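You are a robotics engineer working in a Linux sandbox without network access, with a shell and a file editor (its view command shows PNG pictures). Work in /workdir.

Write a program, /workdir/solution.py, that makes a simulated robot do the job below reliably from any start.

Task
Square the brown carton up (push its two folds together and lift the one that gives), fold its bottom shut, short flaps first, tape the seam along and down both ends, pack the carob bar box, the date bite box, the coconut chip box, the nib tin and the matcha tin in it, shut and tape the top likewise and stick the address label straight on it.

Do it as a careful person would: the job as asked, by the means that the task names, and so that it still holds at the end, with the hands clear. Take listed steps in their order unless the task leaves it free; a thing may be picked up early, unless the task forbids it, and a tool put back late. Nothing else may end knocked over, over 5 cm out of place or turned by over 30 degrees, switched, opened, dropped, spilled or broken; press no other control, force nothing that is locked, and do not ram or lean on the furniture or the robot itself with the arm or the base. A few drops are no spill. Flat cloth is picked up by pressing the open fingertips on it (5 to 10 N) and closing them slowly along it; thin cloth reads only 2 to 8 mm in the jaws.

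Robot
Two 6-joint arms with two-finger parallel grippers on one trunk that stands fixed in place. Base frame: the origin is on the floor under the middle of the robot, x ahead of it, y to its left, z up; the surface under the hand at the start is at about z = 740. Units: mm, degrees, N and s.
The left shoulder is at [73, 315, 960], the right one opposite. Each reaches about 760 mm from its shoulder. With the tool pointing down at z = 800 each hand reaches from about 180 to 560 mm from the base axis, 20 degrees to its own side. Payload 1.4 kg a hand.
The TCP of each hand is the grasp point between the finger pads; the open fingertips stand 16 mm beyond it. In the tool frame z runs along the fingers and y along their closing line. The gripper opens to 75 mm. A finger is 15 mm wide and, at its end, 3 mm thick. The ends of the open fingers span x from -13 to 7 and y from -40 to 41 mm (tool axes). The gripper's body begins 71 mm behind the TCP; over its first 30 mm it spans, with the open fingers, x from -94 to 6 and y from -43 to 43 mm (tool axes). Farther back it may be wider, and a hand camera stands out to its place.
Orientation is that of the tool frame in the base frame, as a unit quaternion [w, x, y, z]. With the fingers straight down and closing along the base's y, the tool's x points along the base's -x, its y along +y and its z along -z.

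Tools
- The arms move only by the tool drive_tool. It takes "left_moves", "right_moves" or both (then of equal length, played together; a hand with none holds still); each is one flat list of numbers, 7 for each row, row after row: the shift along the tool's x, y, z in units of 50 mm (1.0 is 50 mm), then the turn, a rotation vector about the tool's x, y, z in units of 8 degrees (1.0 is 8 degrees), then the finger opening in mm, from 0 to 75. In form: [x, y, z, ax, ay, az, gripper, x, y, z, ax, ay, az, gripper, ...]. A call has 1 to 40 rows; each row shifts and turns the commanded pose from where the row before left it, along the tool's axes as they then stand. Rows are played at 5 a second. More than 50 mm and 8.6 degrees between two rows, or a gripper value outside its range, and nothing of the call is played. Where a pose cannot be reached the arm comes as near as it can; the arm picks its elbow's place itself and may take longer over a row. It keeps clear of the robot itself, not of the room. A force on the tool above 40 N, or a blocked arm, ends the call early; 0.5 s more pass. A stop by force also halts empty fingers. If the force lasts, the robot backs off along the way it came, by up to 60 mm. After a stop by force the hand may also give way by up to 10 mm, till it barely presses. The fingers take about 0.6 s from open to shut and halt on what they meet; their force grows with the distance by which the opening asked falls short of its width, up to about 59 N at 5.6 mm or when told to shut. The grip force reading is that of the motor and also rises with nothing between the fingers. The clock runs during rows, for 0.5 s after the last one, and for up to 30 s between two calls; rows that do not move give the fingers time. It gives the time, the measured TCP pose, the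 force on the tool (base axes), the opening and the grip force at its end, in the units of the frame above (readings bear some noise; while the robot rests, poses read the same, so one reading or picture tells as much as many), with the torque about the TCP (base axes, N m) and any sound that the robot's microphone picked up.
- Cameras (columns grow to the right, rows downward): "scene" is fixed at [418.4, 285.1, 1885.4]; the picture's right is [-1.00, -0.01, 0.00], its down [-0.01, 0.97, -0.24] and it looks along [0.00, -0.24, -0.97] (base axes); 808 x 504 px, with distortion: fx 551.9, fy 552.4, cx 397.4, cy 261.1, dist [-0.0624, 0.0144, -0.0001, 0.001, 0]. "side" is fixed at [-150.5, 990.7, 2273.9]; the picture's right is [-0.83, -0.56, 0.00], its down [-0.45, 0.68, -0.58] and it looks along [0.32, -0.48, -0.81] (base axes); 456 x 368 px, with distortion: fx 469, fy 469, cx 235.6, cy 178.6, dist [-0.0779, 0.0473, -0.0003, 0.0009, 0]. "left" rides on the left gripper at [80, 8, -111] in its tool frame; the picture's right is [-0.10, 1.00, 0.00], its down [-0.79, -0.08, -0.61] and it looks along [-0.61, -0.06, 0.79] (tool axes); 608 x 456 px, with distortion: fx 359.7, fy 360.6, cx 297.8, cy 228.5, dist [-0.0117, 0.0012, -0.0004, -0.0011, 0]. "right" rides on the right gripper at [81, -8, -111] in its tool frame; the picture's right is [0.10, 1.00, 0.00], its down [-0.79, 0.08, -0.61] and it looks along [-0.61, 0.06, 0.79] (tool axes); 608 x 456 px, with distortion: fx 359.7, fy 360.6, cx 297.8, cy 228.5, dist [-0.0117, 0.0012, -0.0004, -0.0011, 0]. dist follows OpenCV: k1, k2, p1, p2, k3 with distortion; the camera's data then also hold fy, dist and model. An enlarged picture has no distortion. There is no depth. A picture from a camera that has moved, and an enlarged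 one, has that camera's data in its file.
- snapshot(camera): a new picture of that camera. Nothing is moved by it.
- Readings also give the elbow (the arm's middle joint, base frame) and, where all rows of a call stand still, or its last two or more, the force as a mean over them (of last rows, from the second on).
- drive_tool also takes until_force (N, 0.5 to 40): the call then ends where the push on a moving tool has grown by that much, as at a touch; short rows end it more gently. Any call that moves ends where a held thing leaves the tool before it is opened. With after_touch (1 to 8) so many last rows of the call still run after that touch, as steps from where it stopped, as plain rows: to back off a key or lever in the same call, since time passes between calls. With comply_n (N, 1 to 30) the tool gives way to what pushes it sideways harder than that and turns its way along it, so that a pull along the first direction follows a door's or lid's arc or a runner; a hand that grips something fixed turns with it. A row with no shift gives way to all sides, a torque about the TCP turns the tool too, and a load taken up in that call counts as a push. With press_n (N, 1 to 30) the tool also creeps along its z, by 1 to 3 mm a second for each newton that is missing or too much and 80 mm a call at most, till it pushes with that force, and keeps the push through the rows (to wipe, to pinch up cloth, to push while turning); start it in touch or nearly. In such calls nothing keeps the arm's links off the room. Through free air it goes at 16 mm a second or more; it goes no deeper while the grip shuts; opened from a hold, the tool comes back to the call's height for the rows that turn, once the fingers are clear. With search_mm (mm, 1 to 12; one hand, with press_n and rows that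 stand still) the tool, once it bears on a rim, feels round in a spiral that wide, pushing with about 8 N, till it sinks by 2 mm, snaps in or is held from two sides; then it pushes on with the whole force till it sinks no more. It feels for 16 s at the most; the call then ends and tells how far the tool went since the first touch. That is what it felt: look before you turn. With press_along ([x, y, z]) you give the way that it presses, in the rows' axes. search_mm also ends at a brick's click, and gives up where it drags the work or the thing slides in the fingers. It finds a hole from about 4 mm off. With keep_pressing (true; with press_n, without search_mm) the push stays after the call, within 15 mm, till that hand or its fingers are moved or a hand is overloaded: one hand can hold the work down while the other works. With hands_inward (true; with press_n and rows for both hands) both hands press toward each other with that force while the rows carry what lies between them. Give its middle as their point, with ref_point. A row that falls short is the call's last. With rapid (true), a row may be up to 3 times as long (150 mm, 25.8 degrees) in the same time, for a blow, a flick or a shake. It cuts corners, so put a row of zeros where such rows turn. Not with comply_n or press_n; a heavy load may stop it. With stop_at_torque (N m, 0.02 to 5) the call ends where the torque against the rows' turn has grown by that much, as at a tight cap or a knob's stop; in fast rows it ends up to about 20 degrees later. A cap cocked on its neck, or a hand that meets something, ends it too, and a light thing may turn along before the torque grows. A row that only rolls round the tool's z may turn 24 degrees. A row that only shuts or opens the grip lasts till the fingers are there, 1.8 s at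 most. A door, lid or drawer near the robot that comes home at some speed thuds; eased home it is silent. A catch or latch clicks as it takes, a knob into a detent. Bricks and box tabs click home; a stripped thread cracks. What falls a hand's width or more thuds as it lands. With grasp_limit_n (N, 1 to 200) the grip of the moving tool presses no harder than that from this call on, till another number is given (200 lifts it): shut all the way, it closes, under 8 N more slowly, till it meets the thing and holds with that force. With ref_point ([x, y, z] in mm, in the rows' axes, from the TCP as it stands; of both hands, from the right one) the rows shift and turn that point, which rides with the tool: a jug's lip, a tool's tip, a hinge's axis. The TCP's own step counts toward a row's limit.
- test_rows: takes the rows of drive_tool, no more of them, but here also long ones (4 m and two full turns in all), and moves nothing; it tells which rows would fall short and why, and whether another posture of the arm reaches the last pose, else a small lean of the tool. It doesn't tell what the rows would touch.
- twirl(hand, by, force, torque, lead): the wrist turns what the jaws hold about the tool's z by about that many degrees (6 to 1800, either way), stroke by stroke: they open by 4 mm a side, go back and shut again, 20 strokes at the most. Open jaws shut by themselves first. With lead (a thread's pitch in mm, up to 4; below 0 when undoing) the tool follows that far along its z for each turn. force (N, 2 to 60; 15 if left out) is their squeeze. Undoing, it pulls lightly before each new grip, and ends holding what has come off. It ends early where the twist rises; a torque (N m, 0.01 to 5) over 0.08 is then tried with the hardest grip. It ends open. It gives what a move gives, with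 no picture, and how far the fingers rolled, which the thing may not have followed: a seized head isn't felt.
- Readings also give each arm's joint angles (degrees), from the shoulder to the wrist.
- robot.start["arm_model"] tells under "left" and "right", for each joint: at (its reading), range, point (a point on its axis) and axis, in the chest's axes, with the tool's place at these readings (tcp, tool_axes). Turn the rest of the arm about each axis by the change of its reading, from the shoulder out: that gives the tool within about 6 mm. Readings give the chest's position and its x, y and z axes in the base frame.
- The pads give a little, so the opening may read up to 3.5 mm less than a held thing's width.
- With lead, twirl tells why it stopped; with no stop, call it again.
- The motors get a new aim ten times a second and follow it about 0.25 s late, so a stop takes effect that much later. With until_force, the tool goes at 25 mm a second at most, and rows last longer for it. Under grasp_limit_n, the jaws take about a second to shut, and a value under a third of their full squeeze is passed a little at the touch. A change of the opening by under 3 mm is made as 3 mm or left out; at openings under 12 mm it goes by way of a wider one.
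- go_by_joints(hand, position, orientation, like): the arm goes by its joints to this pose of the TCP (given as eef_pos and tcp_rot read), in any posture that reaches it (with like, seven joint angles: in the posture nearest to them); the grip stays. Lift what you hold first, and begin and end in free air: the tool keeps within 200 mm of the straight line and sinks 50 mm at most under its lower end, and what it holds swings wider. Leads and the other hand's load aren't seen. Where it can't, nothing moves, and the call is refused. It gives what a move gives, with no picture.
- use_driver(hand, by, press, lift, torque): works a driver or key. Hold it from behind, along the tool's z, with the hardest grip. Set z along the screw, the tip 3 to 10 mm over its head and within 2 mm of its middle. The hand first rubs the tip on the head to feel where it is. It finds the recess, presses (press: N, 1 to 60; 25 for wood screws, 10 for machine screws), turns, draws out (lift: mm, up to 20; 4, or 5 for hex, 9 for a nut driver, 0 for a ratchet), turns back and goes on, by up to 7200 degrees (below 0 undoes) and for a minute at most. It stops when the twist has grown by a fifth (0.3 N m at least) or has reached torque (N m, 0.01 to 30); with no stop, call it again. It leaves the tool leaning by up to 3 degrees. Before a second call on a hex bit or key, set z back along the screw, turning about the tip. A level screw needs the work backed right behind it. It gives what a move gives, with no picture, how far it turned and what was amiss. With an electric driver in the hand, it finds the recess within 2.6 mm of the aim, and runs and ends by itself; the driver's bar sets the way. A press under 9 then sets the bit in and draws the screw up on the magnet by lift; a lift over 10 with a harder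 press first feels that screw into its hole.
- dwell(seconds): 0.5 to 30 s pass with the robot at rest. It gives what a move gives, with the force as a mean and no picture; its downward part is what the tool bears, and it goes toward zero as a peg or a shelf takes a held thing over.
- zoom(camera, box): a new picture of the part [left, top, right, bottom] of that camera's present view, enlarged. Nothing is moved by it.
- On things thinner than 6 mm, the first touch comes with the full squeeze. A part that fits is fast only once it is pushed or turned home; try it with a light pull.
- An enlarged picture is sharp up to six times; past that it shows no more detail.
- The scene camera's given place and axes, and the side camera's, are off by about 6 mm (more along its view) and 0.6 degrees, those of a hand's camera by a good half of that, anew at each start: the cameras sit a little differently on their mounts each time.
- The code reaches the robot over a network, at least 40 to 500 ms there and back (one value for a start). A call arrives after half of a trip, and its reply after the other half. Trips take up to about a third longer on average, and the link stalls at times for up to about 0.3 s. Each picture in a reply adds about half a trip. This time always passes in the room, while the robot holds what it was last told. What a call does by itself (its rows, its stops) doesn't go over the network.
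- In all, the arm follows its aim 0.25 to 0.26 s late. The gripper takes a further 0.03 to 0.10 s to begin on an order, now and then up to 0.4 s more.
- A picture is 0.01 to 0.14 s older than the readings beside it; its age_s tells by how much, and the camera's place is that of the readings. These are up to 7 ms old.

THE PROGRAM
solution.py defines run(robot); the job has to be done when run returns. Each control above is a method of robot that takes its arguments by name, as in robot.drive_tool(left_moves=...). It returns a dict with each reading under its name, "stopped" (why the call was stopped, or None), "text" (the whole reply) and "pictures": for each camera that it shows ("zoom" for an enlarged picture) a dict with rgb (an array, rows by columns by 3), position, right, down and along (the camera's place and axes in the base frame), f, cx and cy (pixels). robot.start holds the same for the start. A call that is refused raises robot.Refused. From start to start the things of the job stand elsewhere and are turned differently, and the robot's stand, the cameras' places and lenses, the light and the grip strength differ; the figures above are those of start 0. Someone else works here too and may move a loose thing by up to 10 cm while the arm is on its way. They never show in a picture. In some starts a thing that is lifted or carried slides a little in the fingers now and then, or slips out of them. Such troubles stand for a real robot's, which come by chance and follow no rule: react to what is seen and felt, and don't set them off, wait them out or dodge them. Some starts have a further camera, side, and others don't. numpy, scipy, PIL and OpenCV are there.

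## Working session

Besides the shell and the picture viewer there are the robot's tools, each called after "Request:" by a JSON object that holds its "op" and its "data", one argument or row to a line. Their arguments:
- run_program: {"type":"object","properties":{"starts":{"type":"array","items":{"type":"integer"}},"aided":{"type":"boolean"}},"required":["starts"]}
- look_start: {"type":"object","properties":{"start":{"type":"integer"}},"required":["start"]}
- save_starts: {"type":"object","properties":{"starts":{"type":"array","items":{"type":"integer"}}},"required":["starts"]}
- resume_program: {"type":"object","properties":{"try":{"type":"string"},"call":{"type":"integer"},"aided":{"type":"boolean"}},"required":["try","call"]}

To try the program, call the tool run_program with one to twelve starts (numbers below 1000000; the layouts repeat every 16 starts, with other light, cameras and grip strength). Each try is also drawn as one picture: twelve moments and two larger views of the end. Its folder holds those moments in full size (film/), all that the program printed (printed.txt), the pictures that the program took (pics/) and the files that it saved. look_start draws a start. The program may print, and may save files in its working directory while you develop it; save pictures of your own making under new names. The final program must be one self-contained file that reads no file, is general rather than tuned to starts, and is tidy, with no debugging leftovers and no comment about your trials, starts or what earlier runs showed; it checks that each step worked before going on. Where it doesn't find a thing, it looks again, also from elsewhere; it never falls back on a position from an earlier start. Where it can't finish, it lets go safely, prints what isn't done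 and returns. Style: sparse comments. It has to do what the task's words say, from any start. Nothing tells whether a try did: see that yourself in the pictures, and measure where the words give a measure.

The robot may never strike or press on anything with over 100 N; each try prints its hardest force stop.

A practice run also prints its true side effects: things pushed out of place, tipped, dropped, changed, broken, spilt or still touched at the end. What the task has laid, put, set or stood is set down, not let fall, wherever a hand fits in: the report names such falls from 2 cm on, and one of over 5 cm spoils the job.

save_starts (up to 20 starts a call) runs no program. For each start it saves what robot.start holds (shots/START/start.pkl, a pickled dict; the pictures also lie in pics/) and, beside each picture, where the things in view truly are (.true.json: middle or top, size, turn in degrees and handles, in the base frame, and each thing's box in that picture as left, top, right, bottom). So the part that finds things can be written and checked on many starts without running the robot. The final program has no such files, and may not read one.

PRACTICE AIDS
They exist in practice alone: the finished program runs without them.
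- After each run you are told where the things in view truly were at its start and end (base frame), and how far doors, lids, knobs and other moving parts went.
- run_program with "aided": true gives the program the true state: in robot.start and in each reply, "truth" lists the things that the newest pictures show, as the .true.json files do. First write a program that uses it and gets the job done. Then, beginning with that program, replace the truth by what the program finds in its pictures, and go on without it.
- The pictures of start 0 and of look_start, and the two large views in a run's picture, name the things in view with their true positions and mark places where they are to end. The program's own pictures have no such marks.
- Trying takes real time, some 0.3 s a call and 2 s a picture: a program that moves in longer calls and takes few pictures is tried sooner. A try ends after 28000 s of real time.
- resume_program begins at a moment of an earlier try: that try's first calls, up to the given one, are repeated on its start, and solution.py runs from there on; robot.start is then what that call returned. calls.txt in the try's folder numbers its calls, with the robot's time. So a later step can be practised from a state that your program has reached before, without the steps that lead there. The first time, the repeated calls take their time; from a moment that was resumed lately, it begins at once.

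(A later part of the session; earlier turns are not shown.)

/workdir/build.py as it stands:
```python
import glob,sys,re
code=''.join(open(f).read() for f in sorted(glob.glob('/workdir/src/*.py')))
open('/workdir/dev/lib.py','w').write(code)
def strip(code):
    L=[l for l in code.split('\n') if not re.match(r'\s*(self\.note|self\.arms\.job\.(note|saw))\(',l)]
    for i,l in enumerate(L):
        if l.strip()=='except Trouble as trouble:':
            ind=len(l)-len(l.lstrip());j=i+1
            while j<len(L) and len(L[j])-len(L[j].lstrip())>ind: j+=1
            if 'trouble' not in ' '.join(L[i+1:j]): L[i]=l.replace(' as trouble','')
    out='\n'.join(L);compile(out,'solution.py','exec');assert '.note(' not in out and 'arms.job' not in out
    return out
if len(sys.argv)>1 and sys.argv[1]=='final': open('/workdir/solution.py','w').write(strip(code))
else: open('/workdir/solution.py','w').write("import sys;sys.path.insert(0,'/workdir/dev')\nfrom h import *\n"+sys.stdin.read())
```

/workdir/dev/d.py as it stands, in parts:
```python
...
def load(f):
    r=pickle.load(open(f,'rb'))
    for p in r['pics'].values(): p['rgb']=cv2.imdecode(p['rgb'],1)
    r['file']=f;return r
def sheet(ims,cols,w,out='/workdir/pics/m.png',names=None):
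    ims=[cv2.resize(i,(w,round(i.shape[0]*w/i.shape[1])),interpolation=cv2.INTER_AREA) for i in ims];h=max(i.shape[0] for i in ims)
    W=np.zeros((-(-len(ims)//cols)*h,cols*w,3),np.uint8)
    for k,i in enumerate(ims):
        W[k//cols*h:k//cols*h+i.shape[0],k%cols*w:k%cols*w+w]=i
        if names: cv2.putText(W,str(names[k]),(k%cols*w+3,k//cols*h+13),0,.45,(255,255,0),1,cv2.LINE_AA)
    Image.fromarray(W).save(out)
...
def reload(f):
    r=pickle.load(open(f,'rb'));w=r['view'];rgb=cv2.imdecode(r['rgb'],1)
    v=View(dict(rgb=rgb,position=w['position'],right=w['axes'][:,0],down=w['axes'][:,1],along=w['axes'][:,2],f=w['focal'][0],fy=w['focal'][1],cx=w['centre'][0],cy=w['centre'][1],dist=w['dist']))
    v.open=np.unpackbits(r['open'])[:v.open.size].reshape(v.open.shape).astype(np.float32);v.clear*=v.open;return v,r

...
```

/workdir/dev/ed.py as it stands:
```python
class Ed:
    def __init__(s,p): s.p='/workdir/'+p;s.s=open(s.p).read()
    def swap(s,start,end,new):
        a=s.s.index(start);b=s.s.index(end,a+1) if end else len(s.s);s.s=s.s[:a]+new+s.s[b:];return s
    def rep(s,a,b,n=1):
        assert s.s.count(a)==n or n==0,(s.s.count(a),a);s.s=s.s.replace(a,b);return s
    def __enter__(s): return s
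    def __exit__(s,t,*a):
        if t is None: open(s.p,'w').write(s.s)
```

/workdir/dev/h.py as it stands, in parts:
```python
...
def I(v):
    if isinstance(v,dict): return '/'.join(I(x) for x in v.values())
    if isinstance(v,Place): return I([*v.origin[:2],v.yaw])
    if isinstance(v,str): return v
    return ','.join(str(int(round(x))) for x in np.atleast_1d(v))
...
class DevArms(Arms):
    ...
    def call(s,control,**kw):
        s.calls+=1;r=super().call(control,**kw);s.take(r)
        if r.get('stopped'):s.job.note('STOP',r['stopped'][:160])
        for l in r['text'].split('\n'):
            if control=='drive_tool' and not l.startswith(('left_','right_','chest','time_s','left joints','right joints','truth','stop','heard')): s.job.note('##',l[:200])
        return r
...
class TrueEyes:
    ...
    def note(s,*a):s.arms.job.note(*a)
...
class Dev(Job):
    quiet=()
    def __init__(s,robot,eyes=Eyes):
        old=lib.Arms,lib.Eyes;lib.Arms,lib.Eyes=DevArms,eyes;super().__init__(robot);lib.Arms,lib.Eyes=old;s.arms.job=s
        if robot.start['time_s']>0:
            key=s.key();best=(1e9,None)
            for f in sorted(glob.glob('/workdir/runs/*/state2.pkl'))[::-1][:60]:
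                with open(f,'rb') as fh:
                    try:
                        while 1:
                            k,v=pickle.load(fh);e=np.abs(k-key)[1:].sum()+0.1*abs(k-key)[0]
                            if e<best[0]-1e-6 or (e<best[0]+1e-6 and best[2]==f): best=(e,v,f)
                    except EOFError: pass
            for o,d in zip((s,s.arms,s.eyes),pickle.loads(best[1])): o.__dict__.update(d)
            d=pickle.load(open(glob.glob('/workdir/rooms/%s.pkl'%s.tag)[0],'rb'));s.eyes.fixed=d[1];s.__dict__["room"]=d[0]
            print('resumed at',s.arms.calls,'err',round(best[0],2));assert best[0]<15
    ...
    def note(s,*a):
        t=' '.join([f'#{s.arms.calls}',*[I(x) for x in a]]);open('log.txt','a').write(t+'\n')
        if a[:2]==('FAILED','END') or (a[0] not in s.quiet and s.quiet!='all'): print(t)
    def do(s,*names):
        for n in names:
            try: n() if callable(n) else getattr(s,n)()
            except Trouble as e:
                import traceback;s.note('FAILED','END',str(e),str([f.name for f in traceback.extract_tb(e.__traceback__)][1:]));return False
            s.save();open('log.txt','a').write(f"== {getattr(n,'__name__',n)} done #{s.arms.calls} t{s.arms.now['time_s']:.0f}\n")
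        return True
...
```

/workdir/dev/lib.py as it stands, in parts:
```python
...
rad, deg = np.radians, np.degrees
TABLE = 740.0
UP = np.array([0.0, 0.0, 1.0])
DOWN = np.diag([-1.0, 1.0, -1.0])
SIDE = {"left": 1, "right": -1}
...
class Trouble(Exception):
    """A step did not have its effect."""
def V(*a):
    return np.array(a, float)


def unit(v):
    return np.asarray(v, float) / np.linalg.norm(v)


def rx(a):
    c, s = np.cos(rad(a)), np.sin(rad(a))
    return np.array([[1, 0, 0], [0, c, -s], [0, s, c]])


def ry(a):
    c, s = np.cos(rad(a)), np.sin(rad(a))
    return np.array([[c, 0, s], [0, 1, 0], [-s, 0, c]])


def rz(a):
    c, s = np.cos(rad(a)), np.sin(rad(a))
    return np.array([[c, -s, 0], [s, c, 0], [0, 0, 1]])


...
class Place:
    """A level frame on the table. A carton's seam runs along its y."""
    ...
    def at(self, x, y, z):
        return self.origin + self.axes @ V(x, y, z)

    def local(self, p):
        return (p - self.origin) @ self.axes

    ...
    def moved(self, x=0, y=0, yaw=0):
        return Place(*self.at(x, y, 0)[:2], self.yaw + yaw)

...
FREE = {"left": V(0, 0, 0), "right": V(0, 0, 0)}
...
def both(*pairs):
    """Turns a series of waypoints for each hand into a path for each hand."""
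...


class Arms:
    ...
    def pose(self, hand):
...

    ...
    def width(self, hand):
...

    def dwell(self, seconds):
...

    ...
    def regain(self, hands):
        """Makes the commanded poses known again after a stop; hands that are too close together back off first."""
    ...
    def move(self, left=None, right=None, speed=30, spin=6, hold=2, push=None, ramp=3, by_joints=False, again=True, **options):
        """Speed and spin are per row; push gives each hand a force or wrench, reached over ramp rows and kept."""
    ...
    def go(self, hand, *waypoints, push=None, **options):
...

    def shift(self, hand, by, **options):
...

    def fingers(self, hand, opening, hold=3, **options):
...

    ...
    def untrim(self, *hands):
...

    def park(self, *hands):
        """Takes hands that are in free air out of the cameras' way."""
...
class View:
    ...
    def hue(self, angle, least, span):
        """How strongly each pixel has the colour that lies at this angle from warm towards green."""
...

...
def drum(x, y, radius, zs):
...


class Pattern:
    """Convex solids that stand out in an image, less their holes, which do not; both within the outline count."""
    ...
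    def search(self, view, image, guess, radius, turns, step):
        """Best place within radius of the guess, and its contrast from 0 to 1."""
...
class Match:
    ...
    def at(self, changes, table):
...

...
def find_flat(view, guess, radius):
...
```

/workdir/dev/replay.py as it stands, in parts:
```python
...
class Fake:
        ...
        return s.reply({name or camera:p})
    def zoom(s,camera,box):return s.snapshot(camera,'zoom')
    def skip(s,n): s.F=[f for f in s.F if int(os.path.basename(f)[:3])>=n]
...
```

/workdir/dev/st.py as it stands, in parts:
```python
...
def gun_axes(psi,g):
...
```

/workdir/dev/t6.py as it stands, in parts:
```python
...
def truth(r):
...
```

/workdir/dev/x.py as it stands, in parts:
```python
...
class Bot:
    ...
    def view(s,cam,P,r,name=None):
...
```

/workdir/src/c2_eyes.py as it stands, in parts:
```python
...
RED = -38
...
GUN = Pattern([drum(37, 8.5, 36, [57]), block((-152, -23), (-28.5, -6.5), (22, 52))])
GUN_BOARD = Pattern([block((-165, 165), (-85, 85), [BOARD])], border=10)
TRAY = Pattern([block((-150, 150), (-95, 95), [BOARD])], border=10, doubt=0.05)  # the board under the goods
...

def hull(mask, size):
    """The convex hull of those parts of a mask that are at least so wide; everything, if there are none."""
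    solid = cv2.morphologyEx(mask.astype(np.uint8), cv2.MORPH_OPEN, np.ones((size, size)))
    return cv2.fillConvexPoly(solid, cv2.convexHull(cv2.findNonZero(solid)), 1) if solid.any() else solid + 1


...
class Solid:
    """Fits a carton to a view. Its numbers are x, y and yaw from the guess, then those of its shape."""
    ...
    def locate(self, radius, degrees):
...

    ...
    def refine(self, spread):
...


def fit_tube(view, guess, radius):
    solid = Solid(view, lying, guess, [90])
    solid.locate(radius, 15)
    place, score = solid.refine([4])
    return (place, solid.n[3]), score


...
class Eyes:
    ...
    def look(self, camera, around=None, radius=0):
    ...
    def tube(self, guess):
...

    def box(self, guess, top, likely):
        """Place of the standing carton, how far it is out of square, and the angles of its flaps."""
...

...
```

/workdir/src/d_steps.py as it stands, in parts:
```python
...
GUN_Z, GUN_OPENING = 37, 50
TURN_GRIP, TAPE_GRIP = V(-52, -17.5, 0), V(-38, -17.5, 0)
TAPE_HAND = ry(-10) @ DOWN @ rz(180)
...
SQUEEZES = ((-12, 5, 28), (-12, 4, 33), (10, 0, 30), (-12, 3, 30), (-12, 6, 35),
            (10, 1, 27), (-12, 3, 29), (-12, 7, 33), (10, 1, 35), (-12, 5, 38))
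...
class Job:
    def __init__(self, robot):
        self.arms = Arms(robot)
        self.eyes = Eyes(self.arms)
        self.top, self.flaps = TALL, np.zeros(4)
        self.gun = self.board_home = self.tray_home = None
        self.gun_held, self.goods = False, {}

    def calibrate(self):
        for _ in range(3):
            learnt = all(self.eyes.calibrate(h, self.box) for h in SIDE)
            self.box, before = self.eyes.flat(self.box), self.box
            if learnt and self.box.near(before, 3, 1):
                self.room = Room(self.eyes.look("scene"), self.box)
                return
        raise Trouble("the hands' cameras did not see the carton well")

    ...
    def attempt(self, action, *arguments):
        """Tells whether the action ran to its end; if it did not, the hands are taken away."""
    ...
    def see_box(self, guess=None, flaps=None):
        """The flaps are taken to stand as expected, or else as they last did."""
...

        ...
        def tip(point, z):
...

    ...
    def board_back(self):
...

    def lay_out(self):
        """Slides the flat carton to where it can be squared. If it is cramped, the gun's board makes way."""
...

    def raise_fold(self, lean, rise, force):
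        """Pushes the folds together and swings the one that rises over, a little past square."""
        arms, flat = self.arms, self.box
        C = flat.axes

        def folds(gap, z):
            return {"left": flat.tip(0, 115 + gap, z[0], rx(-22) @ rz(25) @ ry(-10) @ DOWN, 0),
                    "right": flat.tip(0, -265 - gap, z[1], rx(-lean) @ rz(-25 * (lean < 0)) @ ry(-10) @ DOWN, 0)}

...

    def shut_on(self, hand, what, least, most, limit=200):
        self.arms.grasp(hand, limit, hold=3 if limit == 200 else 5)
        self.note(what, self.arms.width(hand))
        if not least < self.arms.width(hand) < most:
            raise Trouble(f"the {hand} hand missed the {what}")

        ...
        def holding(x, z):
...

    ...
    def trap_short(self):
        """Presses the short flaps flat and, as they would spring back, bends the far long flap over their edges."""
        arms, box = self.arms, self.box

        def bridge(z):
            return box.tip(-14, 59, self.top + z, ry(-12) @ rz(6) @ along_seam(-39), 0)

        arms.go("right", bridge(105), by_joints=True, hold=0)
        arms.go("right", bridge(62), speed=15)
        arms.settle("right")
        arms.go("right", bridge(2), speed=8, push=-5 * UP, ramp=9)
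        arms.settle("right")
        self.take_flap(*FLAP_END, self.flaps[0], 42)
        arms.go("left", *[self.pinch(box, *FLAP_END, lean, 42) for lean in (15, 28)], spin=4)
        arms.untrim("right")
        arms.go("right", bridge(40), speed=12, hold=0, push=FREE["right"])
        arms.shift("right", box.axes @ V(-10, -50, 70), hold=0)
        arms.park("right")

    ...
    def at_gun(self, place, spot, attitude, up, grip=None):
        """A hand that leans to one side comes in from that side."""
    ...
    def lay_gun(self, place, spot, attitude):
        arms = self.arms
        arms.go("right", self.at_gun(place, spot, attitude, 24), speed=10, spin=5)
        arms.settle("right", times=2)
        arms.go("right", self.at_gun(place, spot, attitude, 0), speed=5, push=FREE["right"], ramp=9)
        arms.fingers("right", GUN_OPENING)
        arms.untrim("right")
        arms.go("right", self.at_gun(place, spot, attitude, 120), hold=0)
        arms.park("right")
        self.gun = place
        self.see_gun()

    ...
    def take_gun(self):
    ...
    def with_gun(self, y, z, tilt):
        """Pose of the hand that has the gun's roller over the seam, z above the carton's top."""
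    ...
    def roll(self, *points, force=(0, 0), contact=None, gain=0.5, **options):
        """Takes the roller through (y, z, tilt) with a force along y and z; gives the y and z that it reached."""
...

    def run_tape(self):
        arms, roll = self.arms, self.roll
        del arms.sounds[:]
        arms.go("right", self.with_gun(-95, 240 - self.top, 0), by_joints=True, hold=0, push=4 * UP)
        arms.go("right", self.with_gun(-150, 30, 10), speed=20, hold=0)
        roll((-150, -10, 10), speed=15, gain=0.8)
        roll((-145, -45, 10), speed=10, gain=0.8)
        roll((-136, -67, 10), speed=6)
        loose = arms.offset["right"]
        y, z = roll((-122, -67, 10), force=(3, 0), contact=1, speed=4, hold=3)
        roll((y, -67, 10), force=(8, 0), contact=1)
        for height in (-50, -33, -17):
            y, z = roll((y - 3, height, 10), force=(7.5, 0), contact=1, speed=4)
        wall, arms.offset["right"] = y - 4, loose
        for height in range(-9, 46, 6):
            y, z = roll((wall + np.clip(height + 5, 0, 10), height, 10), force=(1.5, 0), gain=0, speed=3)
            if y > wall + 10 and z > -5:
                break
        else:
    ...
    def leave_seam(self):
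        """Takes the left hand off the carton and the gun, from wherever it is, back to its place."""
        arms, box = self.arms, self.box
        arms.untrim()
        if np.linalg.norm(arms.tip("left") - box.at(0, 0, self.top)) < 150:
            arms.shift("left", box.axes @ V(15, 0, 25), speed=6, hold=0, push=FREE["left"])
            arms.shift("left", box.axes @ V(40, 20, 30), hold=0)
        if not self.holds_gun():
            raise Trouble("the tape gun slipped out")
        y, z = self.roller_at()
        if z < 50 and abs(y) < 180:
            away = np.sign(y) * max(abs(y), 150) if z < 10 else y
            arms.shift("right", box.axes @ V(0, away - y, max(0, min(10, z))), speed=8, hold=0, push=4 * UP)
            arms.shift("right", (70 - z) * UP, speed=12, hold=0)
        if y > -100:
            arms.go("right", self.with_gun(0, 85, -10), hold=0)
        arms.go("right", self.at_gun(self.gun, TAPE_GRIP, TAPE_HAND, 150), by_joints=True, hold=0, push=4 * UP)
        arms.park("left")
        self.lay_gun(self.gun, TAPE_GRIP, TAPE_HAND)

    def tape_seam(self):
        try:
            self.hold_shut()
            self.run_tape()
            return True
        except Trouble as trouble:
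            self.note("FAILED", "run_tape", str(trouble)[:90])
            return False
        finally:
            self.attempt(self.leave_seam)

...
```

View /workdir/pics/m.png

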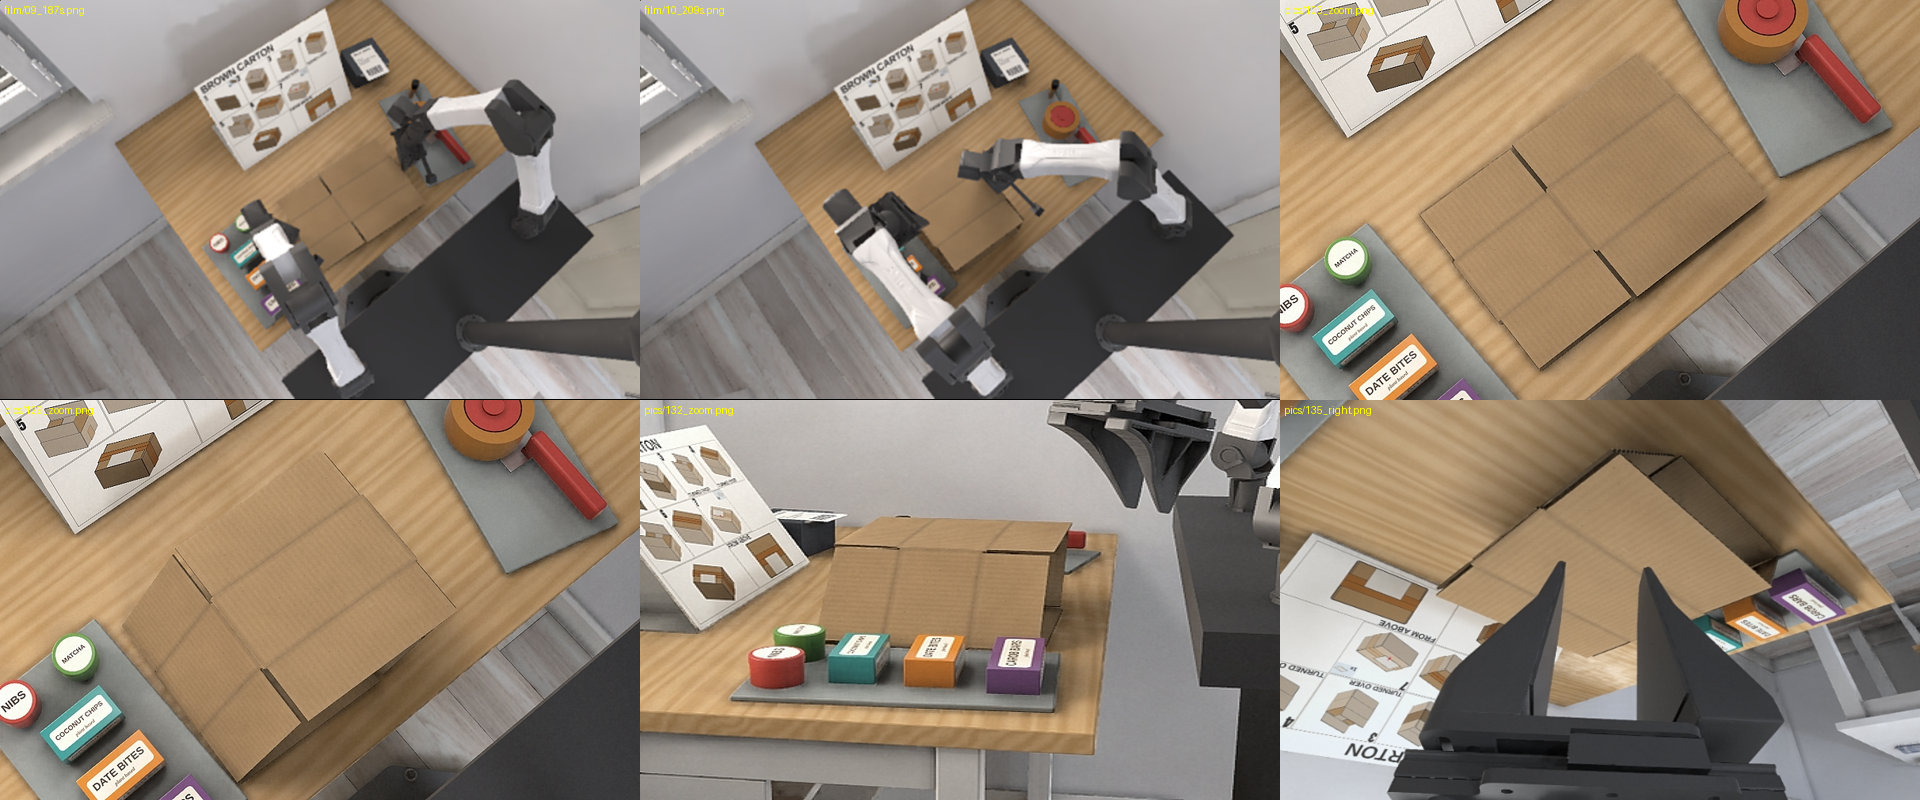

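```bash
cd /workdir; python - <<'E'
import sys;sys.path.insert(0,'dev')
from ed import Ed
with Ed('src/c2_eyes.py') as e:
    e.rep('''GUN_BOARD = Pattern(''','''HUB = Pattern(GUN.solids[:1], border=5, doubt=0.01)
GUN_BOARD = Pattern(''')
    e.rep('''def hull(mask, size):''','''def see_droop(view, gun_axes, grip, pivot):
    """Degrees by which a held gun's nose has sunk about the grip; pivot is that point in the gun's frame."""
    eye, axes, red = (view.position - grip) @ gun_axes, gun_axes.T @ view.axes, view.hue(RED, 0.3, 0.35)

    def score(angle):
        view.position, view.axes = TABLE * UP + pivot + ry(-angle) @ eye, ry(-angle) @ axes
        return HUB.search(view, red, Place(0, 0, 0), 16, [0], 0.6)[1]

    return max(range(-12, 33), key=score)


def hull(mask, size):''')
    e.rep('''    solid = Solid(view, lying, guess, [90])
    solid.locate(radius, 15)
    place, score = solid.refine([4])
    return (place, solid.n[3]), score
''','''    """Begins with a square carton, and with less open ones only if that fits badly."""
    fits = []
    for angle in range(90, 25, -8):
        solid = Solid(view, lying, guess, [angle])
        solid.locate(radius, 15)
        place, score = solid.refine([4])
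        fits.append(((place, solid.n[3]), score))
        if fits[0][1] > 0.76:
            break
    return max(fits, key=lambda fit: fit[1])
''')
with Ed('src/d_steps.py') as e:
    s=open('src/d_steps.py').read()
    a=s.index('    def raise_fold(self');b=s.index('    def shut_on(self')
    e.rep(s[a:b],'''    def opening(self, angle, floor, away=0, up=0):
        """Waypoints of the finger that backs the lower fold and of the one that leads the upper fold, at this angle."""
        k, slant = np.clip((angle - 24) / 48, 0, 1), np.interp(angle, [39, 72, 102], [8, 20, 12])
        over = rx(-max(slant, angle - 90)) @ UP * np.clip((angle - 15) * 0.7, 0, 20)
        lead = V(0, -113 - 2 * away, floor[1] + up / 2) + rx(-angle) @ V(0, -150, 0) - over
        return {"left": self.box.tip(0, 115 + away, floor[0] + up, rx(-22 - 13 * k) @ rz(25 - 25 * k) @ ry(-10) @ DOWN, 0),
                "right": self.box.tip(*lead, rx(-slant) @ ry(-10 - angle / 9) @ DOWN, 0)}

    def swing(self, floor, start, end, force, hold=0):
        C, diagonal = self.box.axes, unit(V(0, 220 + 150 * np.cos(rad(end)), -150 * np.sin(rad(end))))
        path = [self.opening(angle, floor) for angle in np.linspace(start, end, abs(end - start) // 3 + 1)[1:]]
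        self.arms.move(**both(*path), hold=hold, push={"left": C @ V(0, -0.7 * force, -5), "right": force * C @ diagonal})

    def push_over(self, floor):
        """Bends the walls so far past square that they spring back to it."""
        arms, C = self.arms, self.box.axes
        self.swing(floor, 72, 114, 4)
        self.note("swung", *[self.box.local(arms.tip(h)) for h in SIDE], *[arms.now[h + "_wrist_force"] for h in SIDE])
        arms.shift("right", C @ V(0, 44, -32), speed=6)
        arms.dwell(12)
        self.note("over", *[self.box.local(arms.tip(h)) for h in SIDE], *[arms.now[h + "_wrist_force"] for h in SIDE])
        p, stop = arms.aim["right"][0], self.opening(114, floor)["left"][0]
        arms.go("right", (p + C @ V(0, -110, 50), None, None), (p + C @ V(0, -210, 60), None, None),
                speed=12, hold=0, push=FREE["right"])
        arms.move(push=FREE)
        arms.move(left=[(stop + C @ V(0, 20, 30), None, None), (stop + C @ V(0, 70, 170), None, None)],
                  right=[(p + C @ V(0, -220, 115), None, None)], hold=0)
        arms.park()

    def raise_fold(self, lean, rise, force):
        """Pushes the folds together and swings the one that rises over."""
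        arms, flat = self.arms, self.box
        C = flat.axes

        def folds(gap, z):
            return {"left": flat.tip(0, 115 + gap, z[0], rx(-22) @ rz(25) @ ry(-10) @ DOWN, 0),
                    "right": flat.tip(0, -265 - gap, z[1], rx(-lean) @ rz(-25 * (lean < 0)) @ ry(-10) @ DOWN, 0)}

        def squeeze(left, down, right):
            return {"left": C @ V(0, -left, -down), "right": C @ V(0, right, 0)}

        arms.move(**both(folds(12, (150, 150))), by_joints=True, hold=0)
        arms.move(**both(folds(12, (22, 22))))
        arms.move(**both(folds(12, (-3, -3))), speed=4)
        floor = V(*[arms.tip(h)[2] - TABLE for h in SIDE])
        z = floor + V(0, rise)
        arms.move(**both(folds(12, z)), speed=3)
        arms.move(**both(folds(0, z)), speed=4, push=squeeze(4, 3, 3))
        arms.move(hold=3, push=squeeze(12, 6, 13))
        self.note("folds", floor, *[flat.local(arms.tip(h)) for h in SIDE])
        if np.linalg.norm(arms.tip("left") - arms.tip("right")) < 352:
            raise Trouble("a finger slipped over the fold")
        arms.move(**both(folds(0, z + V(0, 8))), speed=2, hold=3, ramp=6, push=squeeze(0.86 * force, 0.37 * force, force))
        self.note("squeezed", *[flat.local(arms.tip(h)) for h in SIDE], *[arms.now[h + "_wrist_force"] for h in SIDE])
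        arms.go("right", folds(-3, z + V(0, 32))["right"], speed=3, hold=0)
        self.swing(floor, 15, 24, 10)
        self.swing(floor, 24, 51, 4)
        self.swing(floor, 51, 72, 3, 2)
        self.note("lag", (arms.aim["right"][0] - arms.pose("right")[0]) @ C)
        lag = (arms.aim["right"][0] - arms.pose("right")[0]) @ C[:, 1]
        if lag > 32:
            self.swing(floor, 72, 15, 3)
        if not 0 < lag < 32:
            raise Trouble("the fold did not rise")
        self.push_over(floor)

    def raise_further(self, angle):
        """Takes up the swing of a carton that has sprung back half open."""
        arms, floor, angle = self.arms, V(0, 0), min(round(angle), 66)
        arms.move(**both(self.opening(angle, floor, 16, 170)), by_joints=True, hold=0)
        arms.move(**both(self.opening(angle, floor, 10, 22)), speed=20)
        arms.move(**both(self.opening(angle, floor, 6, -3)), speed=4)
        floor[0] = arms.tip("left")[2] - TABLE
        arms.move(**both(self.opening(angle, floor)), speed=4, hold=0)
        self.swing(floor, angle, 72, 3, 2)
        self.note("lag", (arms.aim["right"][0] - arms.pose("right")[0]) @ self.box.axes, floor)
        self.push_over(floor)

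    def see_opening(self, opened):
        """Gives the angle at which the lying carton stands open."""
        looks = [lambda: (self.eyes.flat(self.box, 60), 0), lambda: self.eyes.tube(self.box)]
        try:
            self.box, angle = looks[opened]()
        except Trouble:
            self.box, angle = looks[not opened]()
        return angle

    def square(self):
        angle = 0
        for way in SQUEEZES:
            if angle:
                opened = self.attempt(self.raise_further, angle) or True
            else:
                self.lay_out()
                opened = self.attempt(self.raise_fold, *way)
            angle = self.see_opening(opened)
            if angle > 72:
                return self.board_back()
        raise Trouble("the carton would not open")

''')
    e.rep('''                opened = self.attempt(self.raise_further, angle) or True
            else:
                self.lay_out()
                opened = self.attempt(self.raise_fold, *way)
            angle = self.see_opening(opened)
''','''                self.attempt(self.raise_further, angle)
                angle = self.see_opening(True)
            else:
                self.lay_out()
                angle = self.see_opening(self.attempt(self.raise_fold, *way))
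''')
    e.rep('''        self.gun_held, self.goods = False, {}''','''        self.gun_held, self.droop, self.goods = False, 0, {}''')
    e.rep('''        arms.untrim("right")
        arms.go("right", self.at_gun(self.gun, spot, attitude, 24), speed=6, push=3.5 * UP)
''','''        if trust:
            self.level = self.gun_pitch()
        arms.untrim("right")
        arms.go("right", self.at_gun(self.gun, spot, attitude, 24), speed=6, push=3.5 * UP)

    def gun_pitch(self):
        view, (p, R) = self.eyes.look("right"), self.arms.pose("right")
        return see_droop(view, R @ TAPE_HAND.T, p, TAPE_GRIP + GUN_Z * UP)
''')
    e.rep('''        arms.go("right", self.at_gun(place, spot, attitude, 24), speed=10, spin=5)
''','''        up, self.droop = 24 + 3 * abs(self.droop), 0
        arms.go("right", self.at_gun(place, spot, attitude, up), speed=10, spin=5)
''')
    e.rep('''    def run_tape(self):''','''    def run_tape(self, leeway):''')
    e.rep('''        roll((-150, -10, 10), speed=15, gain=0.8)
''','''        roll((-150, -10, 10), speed=15, gain=0.8)
        self.droop = self.gun_pitch() - self.level
        self.note("droop", self.level, self.droop)
        if abs(self.droop) > leeway:
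            raise Trouble("the tape gun has turned in the fingers")
''')
    e.rep('''    def tape_seam(self):''','''    def tape_seam(self, leeway):''')
    e.rep('''            self.run_tape()''','''            self.run_tape(leeway)''')
    e.rep('''        for _ in range(3):
            self.place(self.tape_at, 25, 8)
            self.take_gun()
            if self.tape_seam():''','''        for leeway in (3, 4, 6, 45):
            self.place(self.tape_at, 25, 8)
            self.take_gun()
            if self.tape_seam(leeway):''')
    e.rep('''< 150:
            arms.shift("left", box.axes @ V(15, 0, 25)''','''< 150:
            if 1.2 < arms.width("left") < 8:  # a flap has sprung up between the fingers
                arms.fingers("left", 30)
            arms.shift("left", box.axes @ V(15, 0, 25)''')
E
python build.py </dev/null; cd dev
sed -i 's/^    def zoom(s,camera,box)/    def test_rows(s,**k):return s.reply()\n    def zoom(s,camera,box)/; s/j.quiet=(.saw.,)/j.quiet=("saw","##")/' replay.py
(python replay.py 175_start144 & python replay.py 175_start145; wait) 2>&1 | tail -22
```

```text
#40 build left 10 0,-1,0,-3,0,0,-17,-8,2,0,0,0,2,-4,0,0,0,0
#40 build left 10 -1,-1,0,-3,0,0,-17,-9,1,0,0,0,2,-4,0,0,0,0
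#63 build right 10 0,0,1,-1,-1,-1,3,-6,-1,0,-2,0,-1,-3,2,0,0,0
#63 build right 10 0,0,1,-1,-1,-1,3,-6,-1,1,-2,0,-1,-3,2,0,0,0
#70 places 464,-586,3 388,-8,13 445,-20,60 211,480,1020 264,-418,1020
/workdir/runs/175_start144/pics/103_zoom.png 492,37,-25 453,-354,-4
436,59,-1 453,-354,-4 [0. 0. 0. 0.]
/workdir/dev/h.py:73: RuntimeWarning: Mean of empty slice.
  U,S,Vt=np.linalg.svd((B-B.mean(0)).T@(A-A.mean(0)));R=U@Vt;c=B.mean(0)-R@A.mean(0);yaw=heading(R[:,1])-90
numpy/_core/_methods.py:144: RuntimeWarning: invalid value encountered in scalar divide
  ret = ret.dtype.type(ret / rcount)
#39 build left 10 0,0,2,1,1,4,11,-9,4,0,-1,0,2,2,2,0,0,0
#39 build left 10 0,0,2,1,1,4,11,-9,5,0,-1,0,2,2,2,0,0,0
#62 build right 10 0,0,1,-2,-3,0,-5,-10,0,0,-1,0,0,-2,3,0,0,0
#62 build right 10 0,0,1,-2,-3,0,-5,-11,0,0,-1,0,0,-2,3,0,0,0
#69 places 383,-572,-1 388,-8,13 439,-20,60 290,349,1020 251,-341,1020
/workdir/runs/175_start145/pics/104_zoom.png 407,39,-21 388,-340,15
444,-18,60 398,-351,48 [53.6 43.3 89.8 76.4]
```

```bash
cd /workdir/dev; cat > q7.py <<'E'
from replay import *
import time
def st(run):
    v=pickle.load(open(f'/workdir/rooms/{run}.pkl','rb'));r=Fake(run);j=Job(r)
    for o,d in zip((j,j.arms,j.eyes),v):o.__dict__.update(d)
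    for h in SIDE:r.pose[h]=j.arms.sent[h]
    return j,r
if sys.argv[1]=='a':
    j,r=st('175_start144')
    for n,cam in((103,'scene'),(129,'scene'),(130,'scene'),(132,'side')):
        r.skip(n);v=j.eyes.look(cam,j.box.origin,200);o=[];t=time.time()
        for angle in range(90,15,-8):
            s=Solid(v,lying,j.box,[angle]);s.locate(45,15);p,sc=s.refine([4]);o.append(f'{angle}>{s.n[3]:.0f} {p} {sc:.2f}')
        print(n,' | '.join(o),time.time()-t,find_flat(v,j.box.moved(y=-40),60))
else:
    j,r=st('175_start145');r.F=['/workdir/runs/177_start145/pics/324_right.png'];r.w['right']=21.8
    t=time.time();print(j.gun_pitch(),time.time()-t)
    r.F=['/workdir/runs/177_start145/pics/324_right.png'];view,(p,R)=j.eyes.look('right'),j.arms.pose('right');G=R@TAPE_HAND.T
    eye,axes,red=(view.position-p)@G,G.T@view.axes,view.hue(RED,.3,.35)
    for a in range(-12,33,2):
        view.position,view.axes=TABLE*UP+TAPE_GRIP+GUN_Z*UP+ry(-a)@eye,ry(-a)@axes
        pl,sc=HUB.search(view,red,Place(0,0,0),16,[0],.6);print(a,pl,round(float(sc),3),end=' | ')
    sheet([view.rgb,np.dstack([red*255,red*255,view.open*100]).astype(np.uint8)],2,608)
E
(python q7.py a & python q7.py b; wait) 2>&1 | tail -22
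```

```text
32 5.662705183029175
-12 16,1,0 0.677 | -10 16,-2,0 0.739 | -8 14,-2,0 0.754 | -6 14,-3,0 0.767 | -4 13,-3,0 0.78 | -2 11,-2,0 0.791 | 0 10,-2,0 0.8 | 2 10,-2,0 0.812 | 4 9,-2,0 0.821 | 6 8,-2,0 0.83 | 8 7,-2,0 0.84 | 10 7,-1,0 0.849 | 12 6,-1,0 0.858 | 14 5,-1,0 0.866 | 16 5,-1,0 0.87 | 18 5,-1,0 0.88 | 20 4,-1,0 0.889 | 22 4,-1,0 0.892 | 24 4,-1,0 0.902 | 26 4,0,0 0.908 | 28 3,0,0 0.914 | 30 3,1,0 0.922 | 32 3,1,0 0.929 | 103 90>90 423,54,0 0.58 | 82>82 424,54,-1 0.57 | 74>74 425,54,-2 0.56 | 66>66 425,54,-2 0.56 | 58>57 427,55,-2 0.54 | 50>49 428,54,-2 0.56 | 42>41 430,57,-3 0.57 | 34>30 432,55,-2 0.64 | 26>24 433,56,-2 0.64 | 18>7 436,59,-1 0.77 2.6346840858459473 (436,59,-1, np.float64(0.7921225827827748))
129 90>90 432,15,-2 0.70 | 82>82 433,35,-2 0.72 | 74>73 434,55,-2 0.74 | 66>65 436,72,-2 0.78 | 58>55 439,91,-2 0.85 | 50>54 439,92,-2 0.85 | 42>50 439,98,-1 0.82 | 34>36 440,91,-1 0.58 | 26>30 440,91,-1 0.59 | 18>26 441,91,-1 0.57 2.2688584327697754 (457,56,178, np.float64(0.4814314665895538))
130 90>90 432,15,-2 0.75 | 82>81 433,36,-2 0.76 | 74>74 434,53,-2 0.80 | 66>66 436,72,-2 0.80 | 58>56 439,91,-2 0.84 | 50>53 439,93,-2 0.85 | 42>49 440,99,-1 0.82 | 34>36 445,24,-3 0.62 | 26>27 437,101,1 0.59 | 18>17 436,102,2 0.58 1.652268886566162 (446,56,178, np.float64(0.520531572748778))
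132 90>85 438,24,-1 0.59 | 82>79 440,25,-2 0.60 | 74>74 441,26,-2 0.60 | 66>71 442,26,-2 0.60 | 58>53 439,91,-2 0.84 | 50>52 441,82,-2 0.84 | 42>42 444,25,-2 0.87 | 34>34 445,26,-2 0.70 | 26>25 450,25,3 0.74 | 18>16 451,28,3 0.82 1.6334662437438965 (421,33,-12, np.float64(0.45640658890424496))
```

View /workdir/pics/m.png

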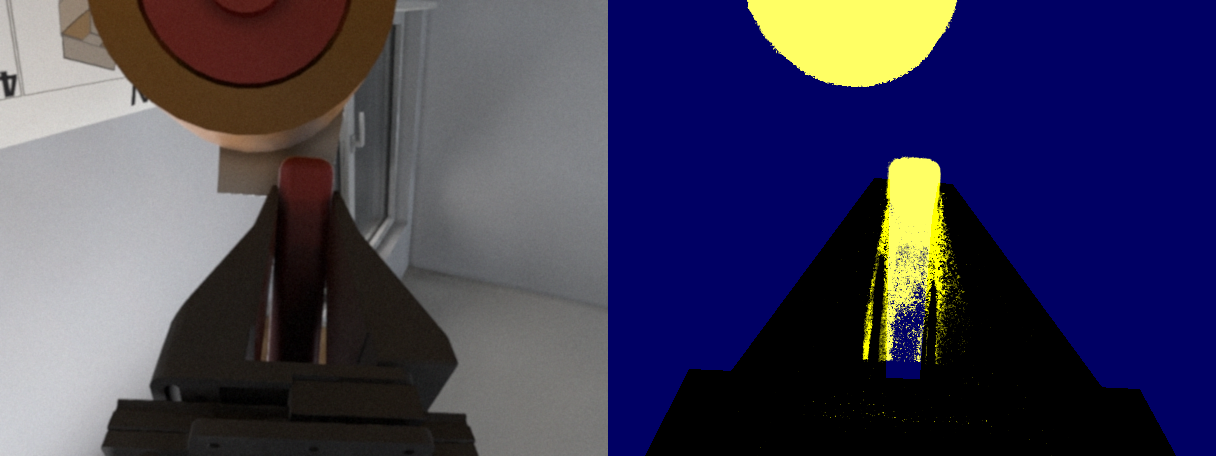

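```bash
cd /workdir/dev; cat > q8.py <<'E'
from d import *
import time
if sys.argv[1]=='a':
    n=0
    for f in sorted(glob.glob('/workdir/runs/17[0-3]*/saw_*_below.pkl'))[::-1]:
        v,r=reload(f)
        if r['found'].origin[1]>-200 or r['score']<.4: continue
        red=v.hue(RED,.3,.35)
        if red.mean()<.03: continue
        o=[(Pattern([drum(37,8.5,R,[57])],border=5,doubt=.01).search(v,red,r['found'],8,[0],.6)[1],R) for R in np.arange(30,38,.5)]
        print(f[14:40],max(o)[1],round(float(max(o)[0]),2),end=' | ');n+=1
        if n>22:break
else:
    n=0
    for run in sorted(glob.glob('/workdir/runs/1[4-7]*/log.txt'))[::-1]:
      for l in open(run):
        if 'opened carton' not in l: continue
        f=run[:-7]+'saw_%04d_carton.pkl'%int(l.split()[0][1:]);v,r=reload(f);g=r['found'][0].moved(3,-12,1);o=[]
        for angle in range(90,5,-10):
            s=Solid(v,lying,g,[angle]);s.locate(45,15);p,sc=s.refine([4]);o.append(sc)
        print(run[14:27],l.split()[4],I(r['found'][1]),I(100*V(*o)),'BAD'*int(max(o[1:])>o[0]));n+=1
      if n>45:break
E
(python q8.py a >/tmp/a.txt & python q8.py b; wait; cat /tmp/a.txt) 2>&1 | tail -60
```

```text
173_start72/l scene 92 82,73,60,56,56,54,54,53,53 
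173_start142/ scene 91 79,70,58,53,51,50,49,49,49 
173_start139/ scene 90 84,84,63,54,51,51,51,50,49 BAD
173_start127/ scene 92 79,72,54,50,51,51,50,51,51 
173_start126/ scene 93 85,76,62,55,52,51,49,48,47 
173_start123/ scene 90 81,81,60,53,48,45,45,44,43 
173_start121/ scene 92 83,69,52,50,46,46,51,47,46 
173_start117/ scene 92 86,78,62,53,45,46,48,51,51 
173_start116/ scene 93 82,72,59,58,52,54,54,55,54 
173_start115/ scene 90 85,81,70,53,47,45,43,43,45 
173_start110/ scene 90 82,83,68,62,57,57,52,51,49 BAD
173_start107/ scene 92 89,83,65,50,44,43,42,43,46 
167_start94/l scene 92 87,78,64,57,53,54,52,56,56 
167_start91/l scene 93 87,77,67,55,51,49,52,53,54 
167_start78/l scene 92 84,77,62,58,48,49,50,50,55 
167_start76/l scene 92 84,71,59,56,56,50,42,48,52 
167_start75/l scene 92 84,74,64,60,54,55,55,55,56 
167_start68/l scene 92 83,76,68,62,59,58,58,57,54 
167_start66/l scene 90 83,72,67,60,59,58,60,61,59 
167_start110/ scene 90 82,82,69,62,57,55,51,50,51 
162_start63/l scene 92 89,84,67,56,53,46,35,37,49 
162_start61/l scene 93 85,72,62,54,52,54,54,52,54 
162_start58/l scene 90 82,82,57,52,49,48,47,49,50 BAD
162_start57/l scene 93 87,75,70,65,57,57,58,56,58 
162_start56/l scene 92 80,80,61,47,40,45,50,52,53 
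162_start55/l scene 90 81,71,61,54,50,46,46,46,47 
162_start54/l scene 91 83,75,67,62,57,57,61,62,57 
162_start53/l scene 92 83,72,57,51,54,56,55,55,51 
162_start51/l scene 90 86,75,65,58,53,54,51,55,52 
162_start50/l scene 90 83,75,61,58,54,56,59,61,59 
162_start49/l scene 88 84,84,74,61,53,54,59,56,56 
162_start48/l scene 90 85,85,69,58,53,48,55,54,50 
157_start27/l scene 90 83,75,60,55,51,50,49,47,46 
154_start44/l scene 90 83,82,69,62,56,56,57,57,57 
154_start36/l scene 92 82,73,60,56,52,53,52,54,50 
154_start30/l scene 93 83,76,60,55,46,43,44,58,44 
146_start14/l scene 92 82,69,60,55,52,52,50,51,49 
173_start72/saw_0602_below 37.5 0.85 | 173_start72/saw_0527_below 37.5 0.94 | 173_start72/saw_0229_below 37.5 0.95 | 173_start72/saw_0210_below 37.5 0.85 | 173_start142/saw_0738_belo 37.5 0.95 | 173_start142/saw_0436_belo 37.5 0.95 | 173_start139/saw_1228_belo 35.5 0.0 | 173_start139/saw_1195_belo 37.0 0.62 | 173_start139/saw_1098_belo 37.5 0.94 | 173_start139/saw_1065_belo 37.5 0.6 | 173_start139/saw_0756_belo 37.5 0.93 | 173_start139/saw_0669_belo 37.5 0.94 | 173_start139/saw_0636_belo 37.5 0.85 | 173_start139/saw_0613_belo 36.5 0.35 | 173_start127/saw_0739_belo 37.0 0.67 | 173_start127/saw_0662_belo 37.5 0.93 | 173_start127/saw_0337_belo 37.5 0.93 | 173_start127/saw_0318_belo 37.5 0.85 | 173_start126/saw_0712_belo 37.0 0.95 | 173_start126/saw_0392_belo 37.0 0.95 | 173_start123/saw_1017_belo 36.0 0.0 | 173_start123/saw_0986_belo 37.5 0.8 | 173_start123/saw_0896_belo 37.5 0.91 | 
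```

```bash
cd /workdir/dev; cat > q8.py <<'E'
from d import *
ims=[];names=[]
for f in sorted(glob.glob('/workdir/runs/1[67]*/saw_*_below.pkl'))[::-1]:
    r=pickle.load(open(f,'rb'))
    if r['found'].origin[1]>-200 or r['score']<.3: continue
    if r['found'].local(r['view']['position'])[0]<0: continue
    v,r=reload(f);red=v.hue(RED,.3,.35)
    if red.mean()<.02: continue
    ims.append(np.vstack([v.rgb[:170],np.dstack([red*255]*3).astype(np.uint8)[:170]]));names.append(f[14:36])
    if len(ims)>=63:break
sheet(ims,9,200,names=names)
E
python q8.py
```

```text
(no output)
```

View /workdir/pics/m.png

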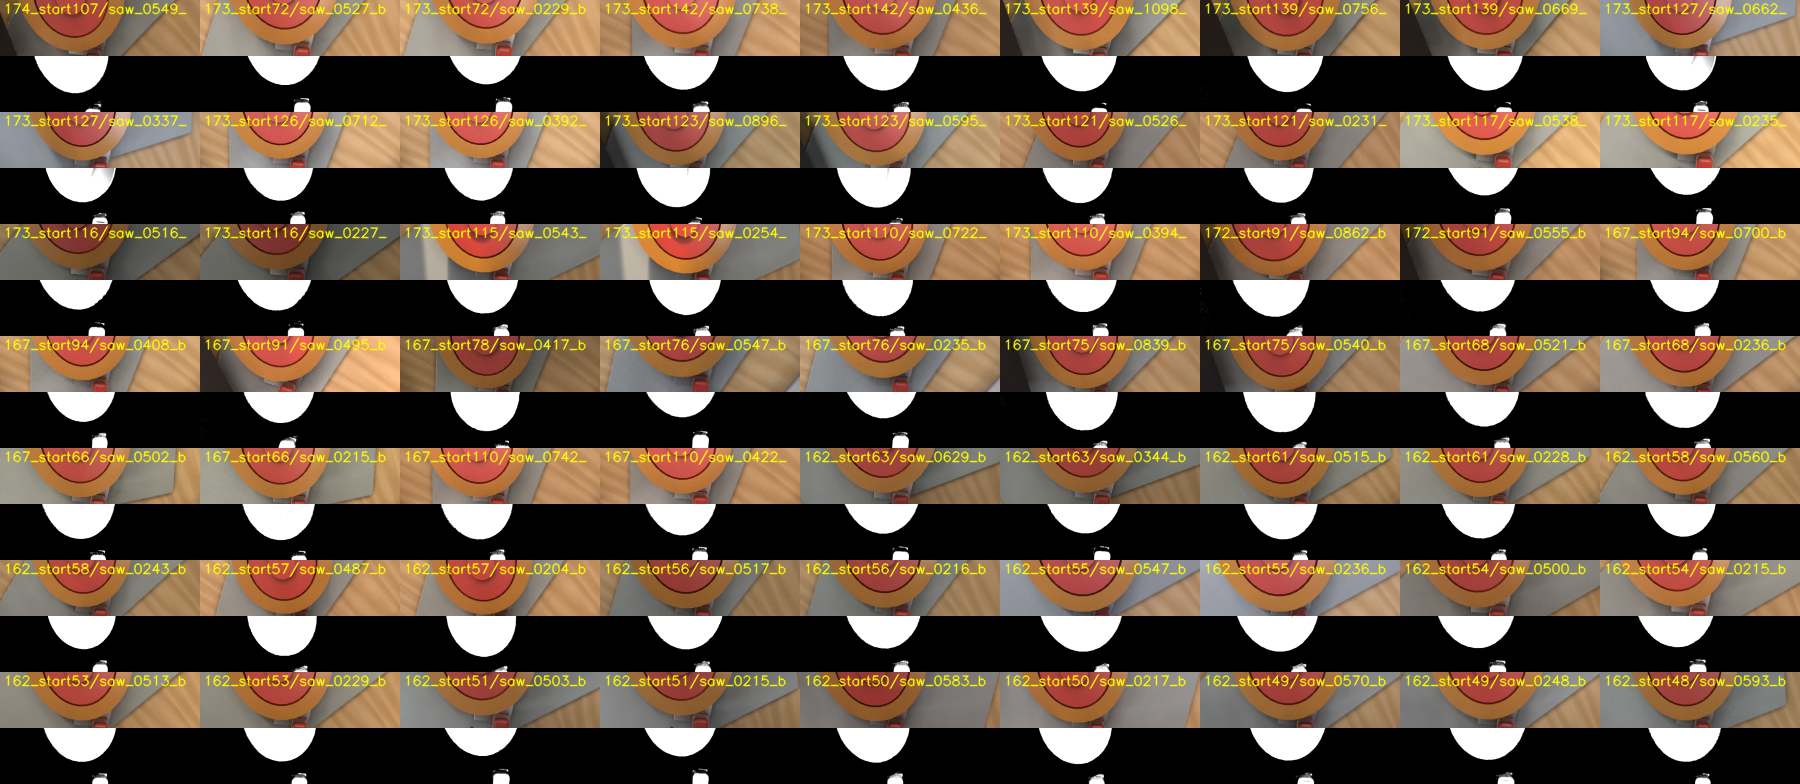

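```bash
cd /workdir; python - <<'E'
import sys;sys.path.insert(0,'dev')
from ed import Ed
with Ed('src/c2_eyes.py') as e:
    e.rep('''    """Begins with a square carton, and with less open ones only if that fits badly."""
''','''    """Place and angle of the opened carton, with a slight liking for a square one."""
''')
    e.rep('range(90, 25, -8)','range(90, 15, -8)')
    e.rep('''        fits.append(((place, solid.n[3]), score))
        if fits[0][1] > 0.76:
            break
''','''        fits.append(((place, solid.n[3]), score - 0.05 * (angle < 90)))
''')
    e.rep('16, [0], 0.6)[1]','18, [0], 0.8)[1]')
    e.rep('range(-12, 33)','range(-14, 41)')
with Ed('src/d_steps.py') as e:
    s=open('src/d_steps.py').read()
    a=s.index('    def see_opening(self');b=s.index('    def square(self')
    e.rep(s[a:b],'''    def see_opening(self, raised):
        """Gives the angle at which the lying carton stands open."""
        with suppress(Trouble):
            if not raised:
                self.box = self.eyes.flat(self.box, 60)
                return 0
        with suppress(Trouble):
            tube, angle = self.eyes.tube(self.box)
            if angle > 22:
                self.box = tube
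                return angle
        self.box = self.eyes.flat(self.box, 60)
        return 0

''')
with Ed('dev/h.py') as e:
    e.rep("def __init__(s,robot,eyes=Eyes):","def __init__(s,robot,eyes=Eyes,kept=None):")
    e.rep("        if robot.start['time_s']>0:\n            key","""        if kept:
            v=pickle.load(open(f'/workdir/rooms/{kept}.pkl','rb'));v[1]={k:v[1][k] for k in('build','rest')}
            for o,d in zip((s,s.arms,s.eyes),v): o.__dict__.update(d)
            s.off=V(0,0,0);s.arms.regain(SIDE)
        elif robot.start['time_s']>0:
            key""")
E
python build.py <<'E'
def run(robot):
    if robot.start['time_s']>400:
        j=Dev(robot,kept='175_start145');a=j.arms;j.quiet=('roll','##');a.grip['right']=0;a.holding.add('right');j.gun_held=True
        a.go('right',j.with_gun(-150,-10,10),speed=10);j.droop=j.gun_pitch();print('droop',j.droop)
        old=a.move
        def move(*x,**y):
            old(*x,**y)
            if a.pose('right')[0][1]<-300 and a.pose('right')[0][2]<960:
                a.call('snapshot',camera='scene');t=a.truth['red tape gun'];print(a.calls,I(a.pose('right')[0]),I(a.aim['right'][0]),I(a.now['right_wrist_force']),t['centre'],t['tilt'],t['yaw'],a.width('right'),a.sounds)
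        a.move=move;j.attempt(j.leave_seam);a.move=old;j.see_box();j.do('tape');j.view('scene',j.box.at(0,0,100),170,'end')
    else:
        j=Dev(robot,kept='175_start144');j.quiet=('##',)
        j.do('square');j.view('scene',j.box.at(0,0,100),170,'end')
E
sed -n 72,86p runs/175_start144/calls.txt | tr '\n' ';'
```

```text
72 150.0 s drive_tool;73 151.4 s drive_tool;74 152.6 s drive_tool;75 157.2 s drive_tool;76 158.6 s drive_tool;77 159.8 s drive_tool;78 161.0 s drive_tool;79 162.9 s drive_tool;80 166.6 s drive_tool;81 167.3 s go_by_joints;82 168.1 s go_by_joints;83 168.2 s zoom;84 176.0 s drive_tool;85 178.0 s drive_tool;86 180.4 s drive_tool;
```

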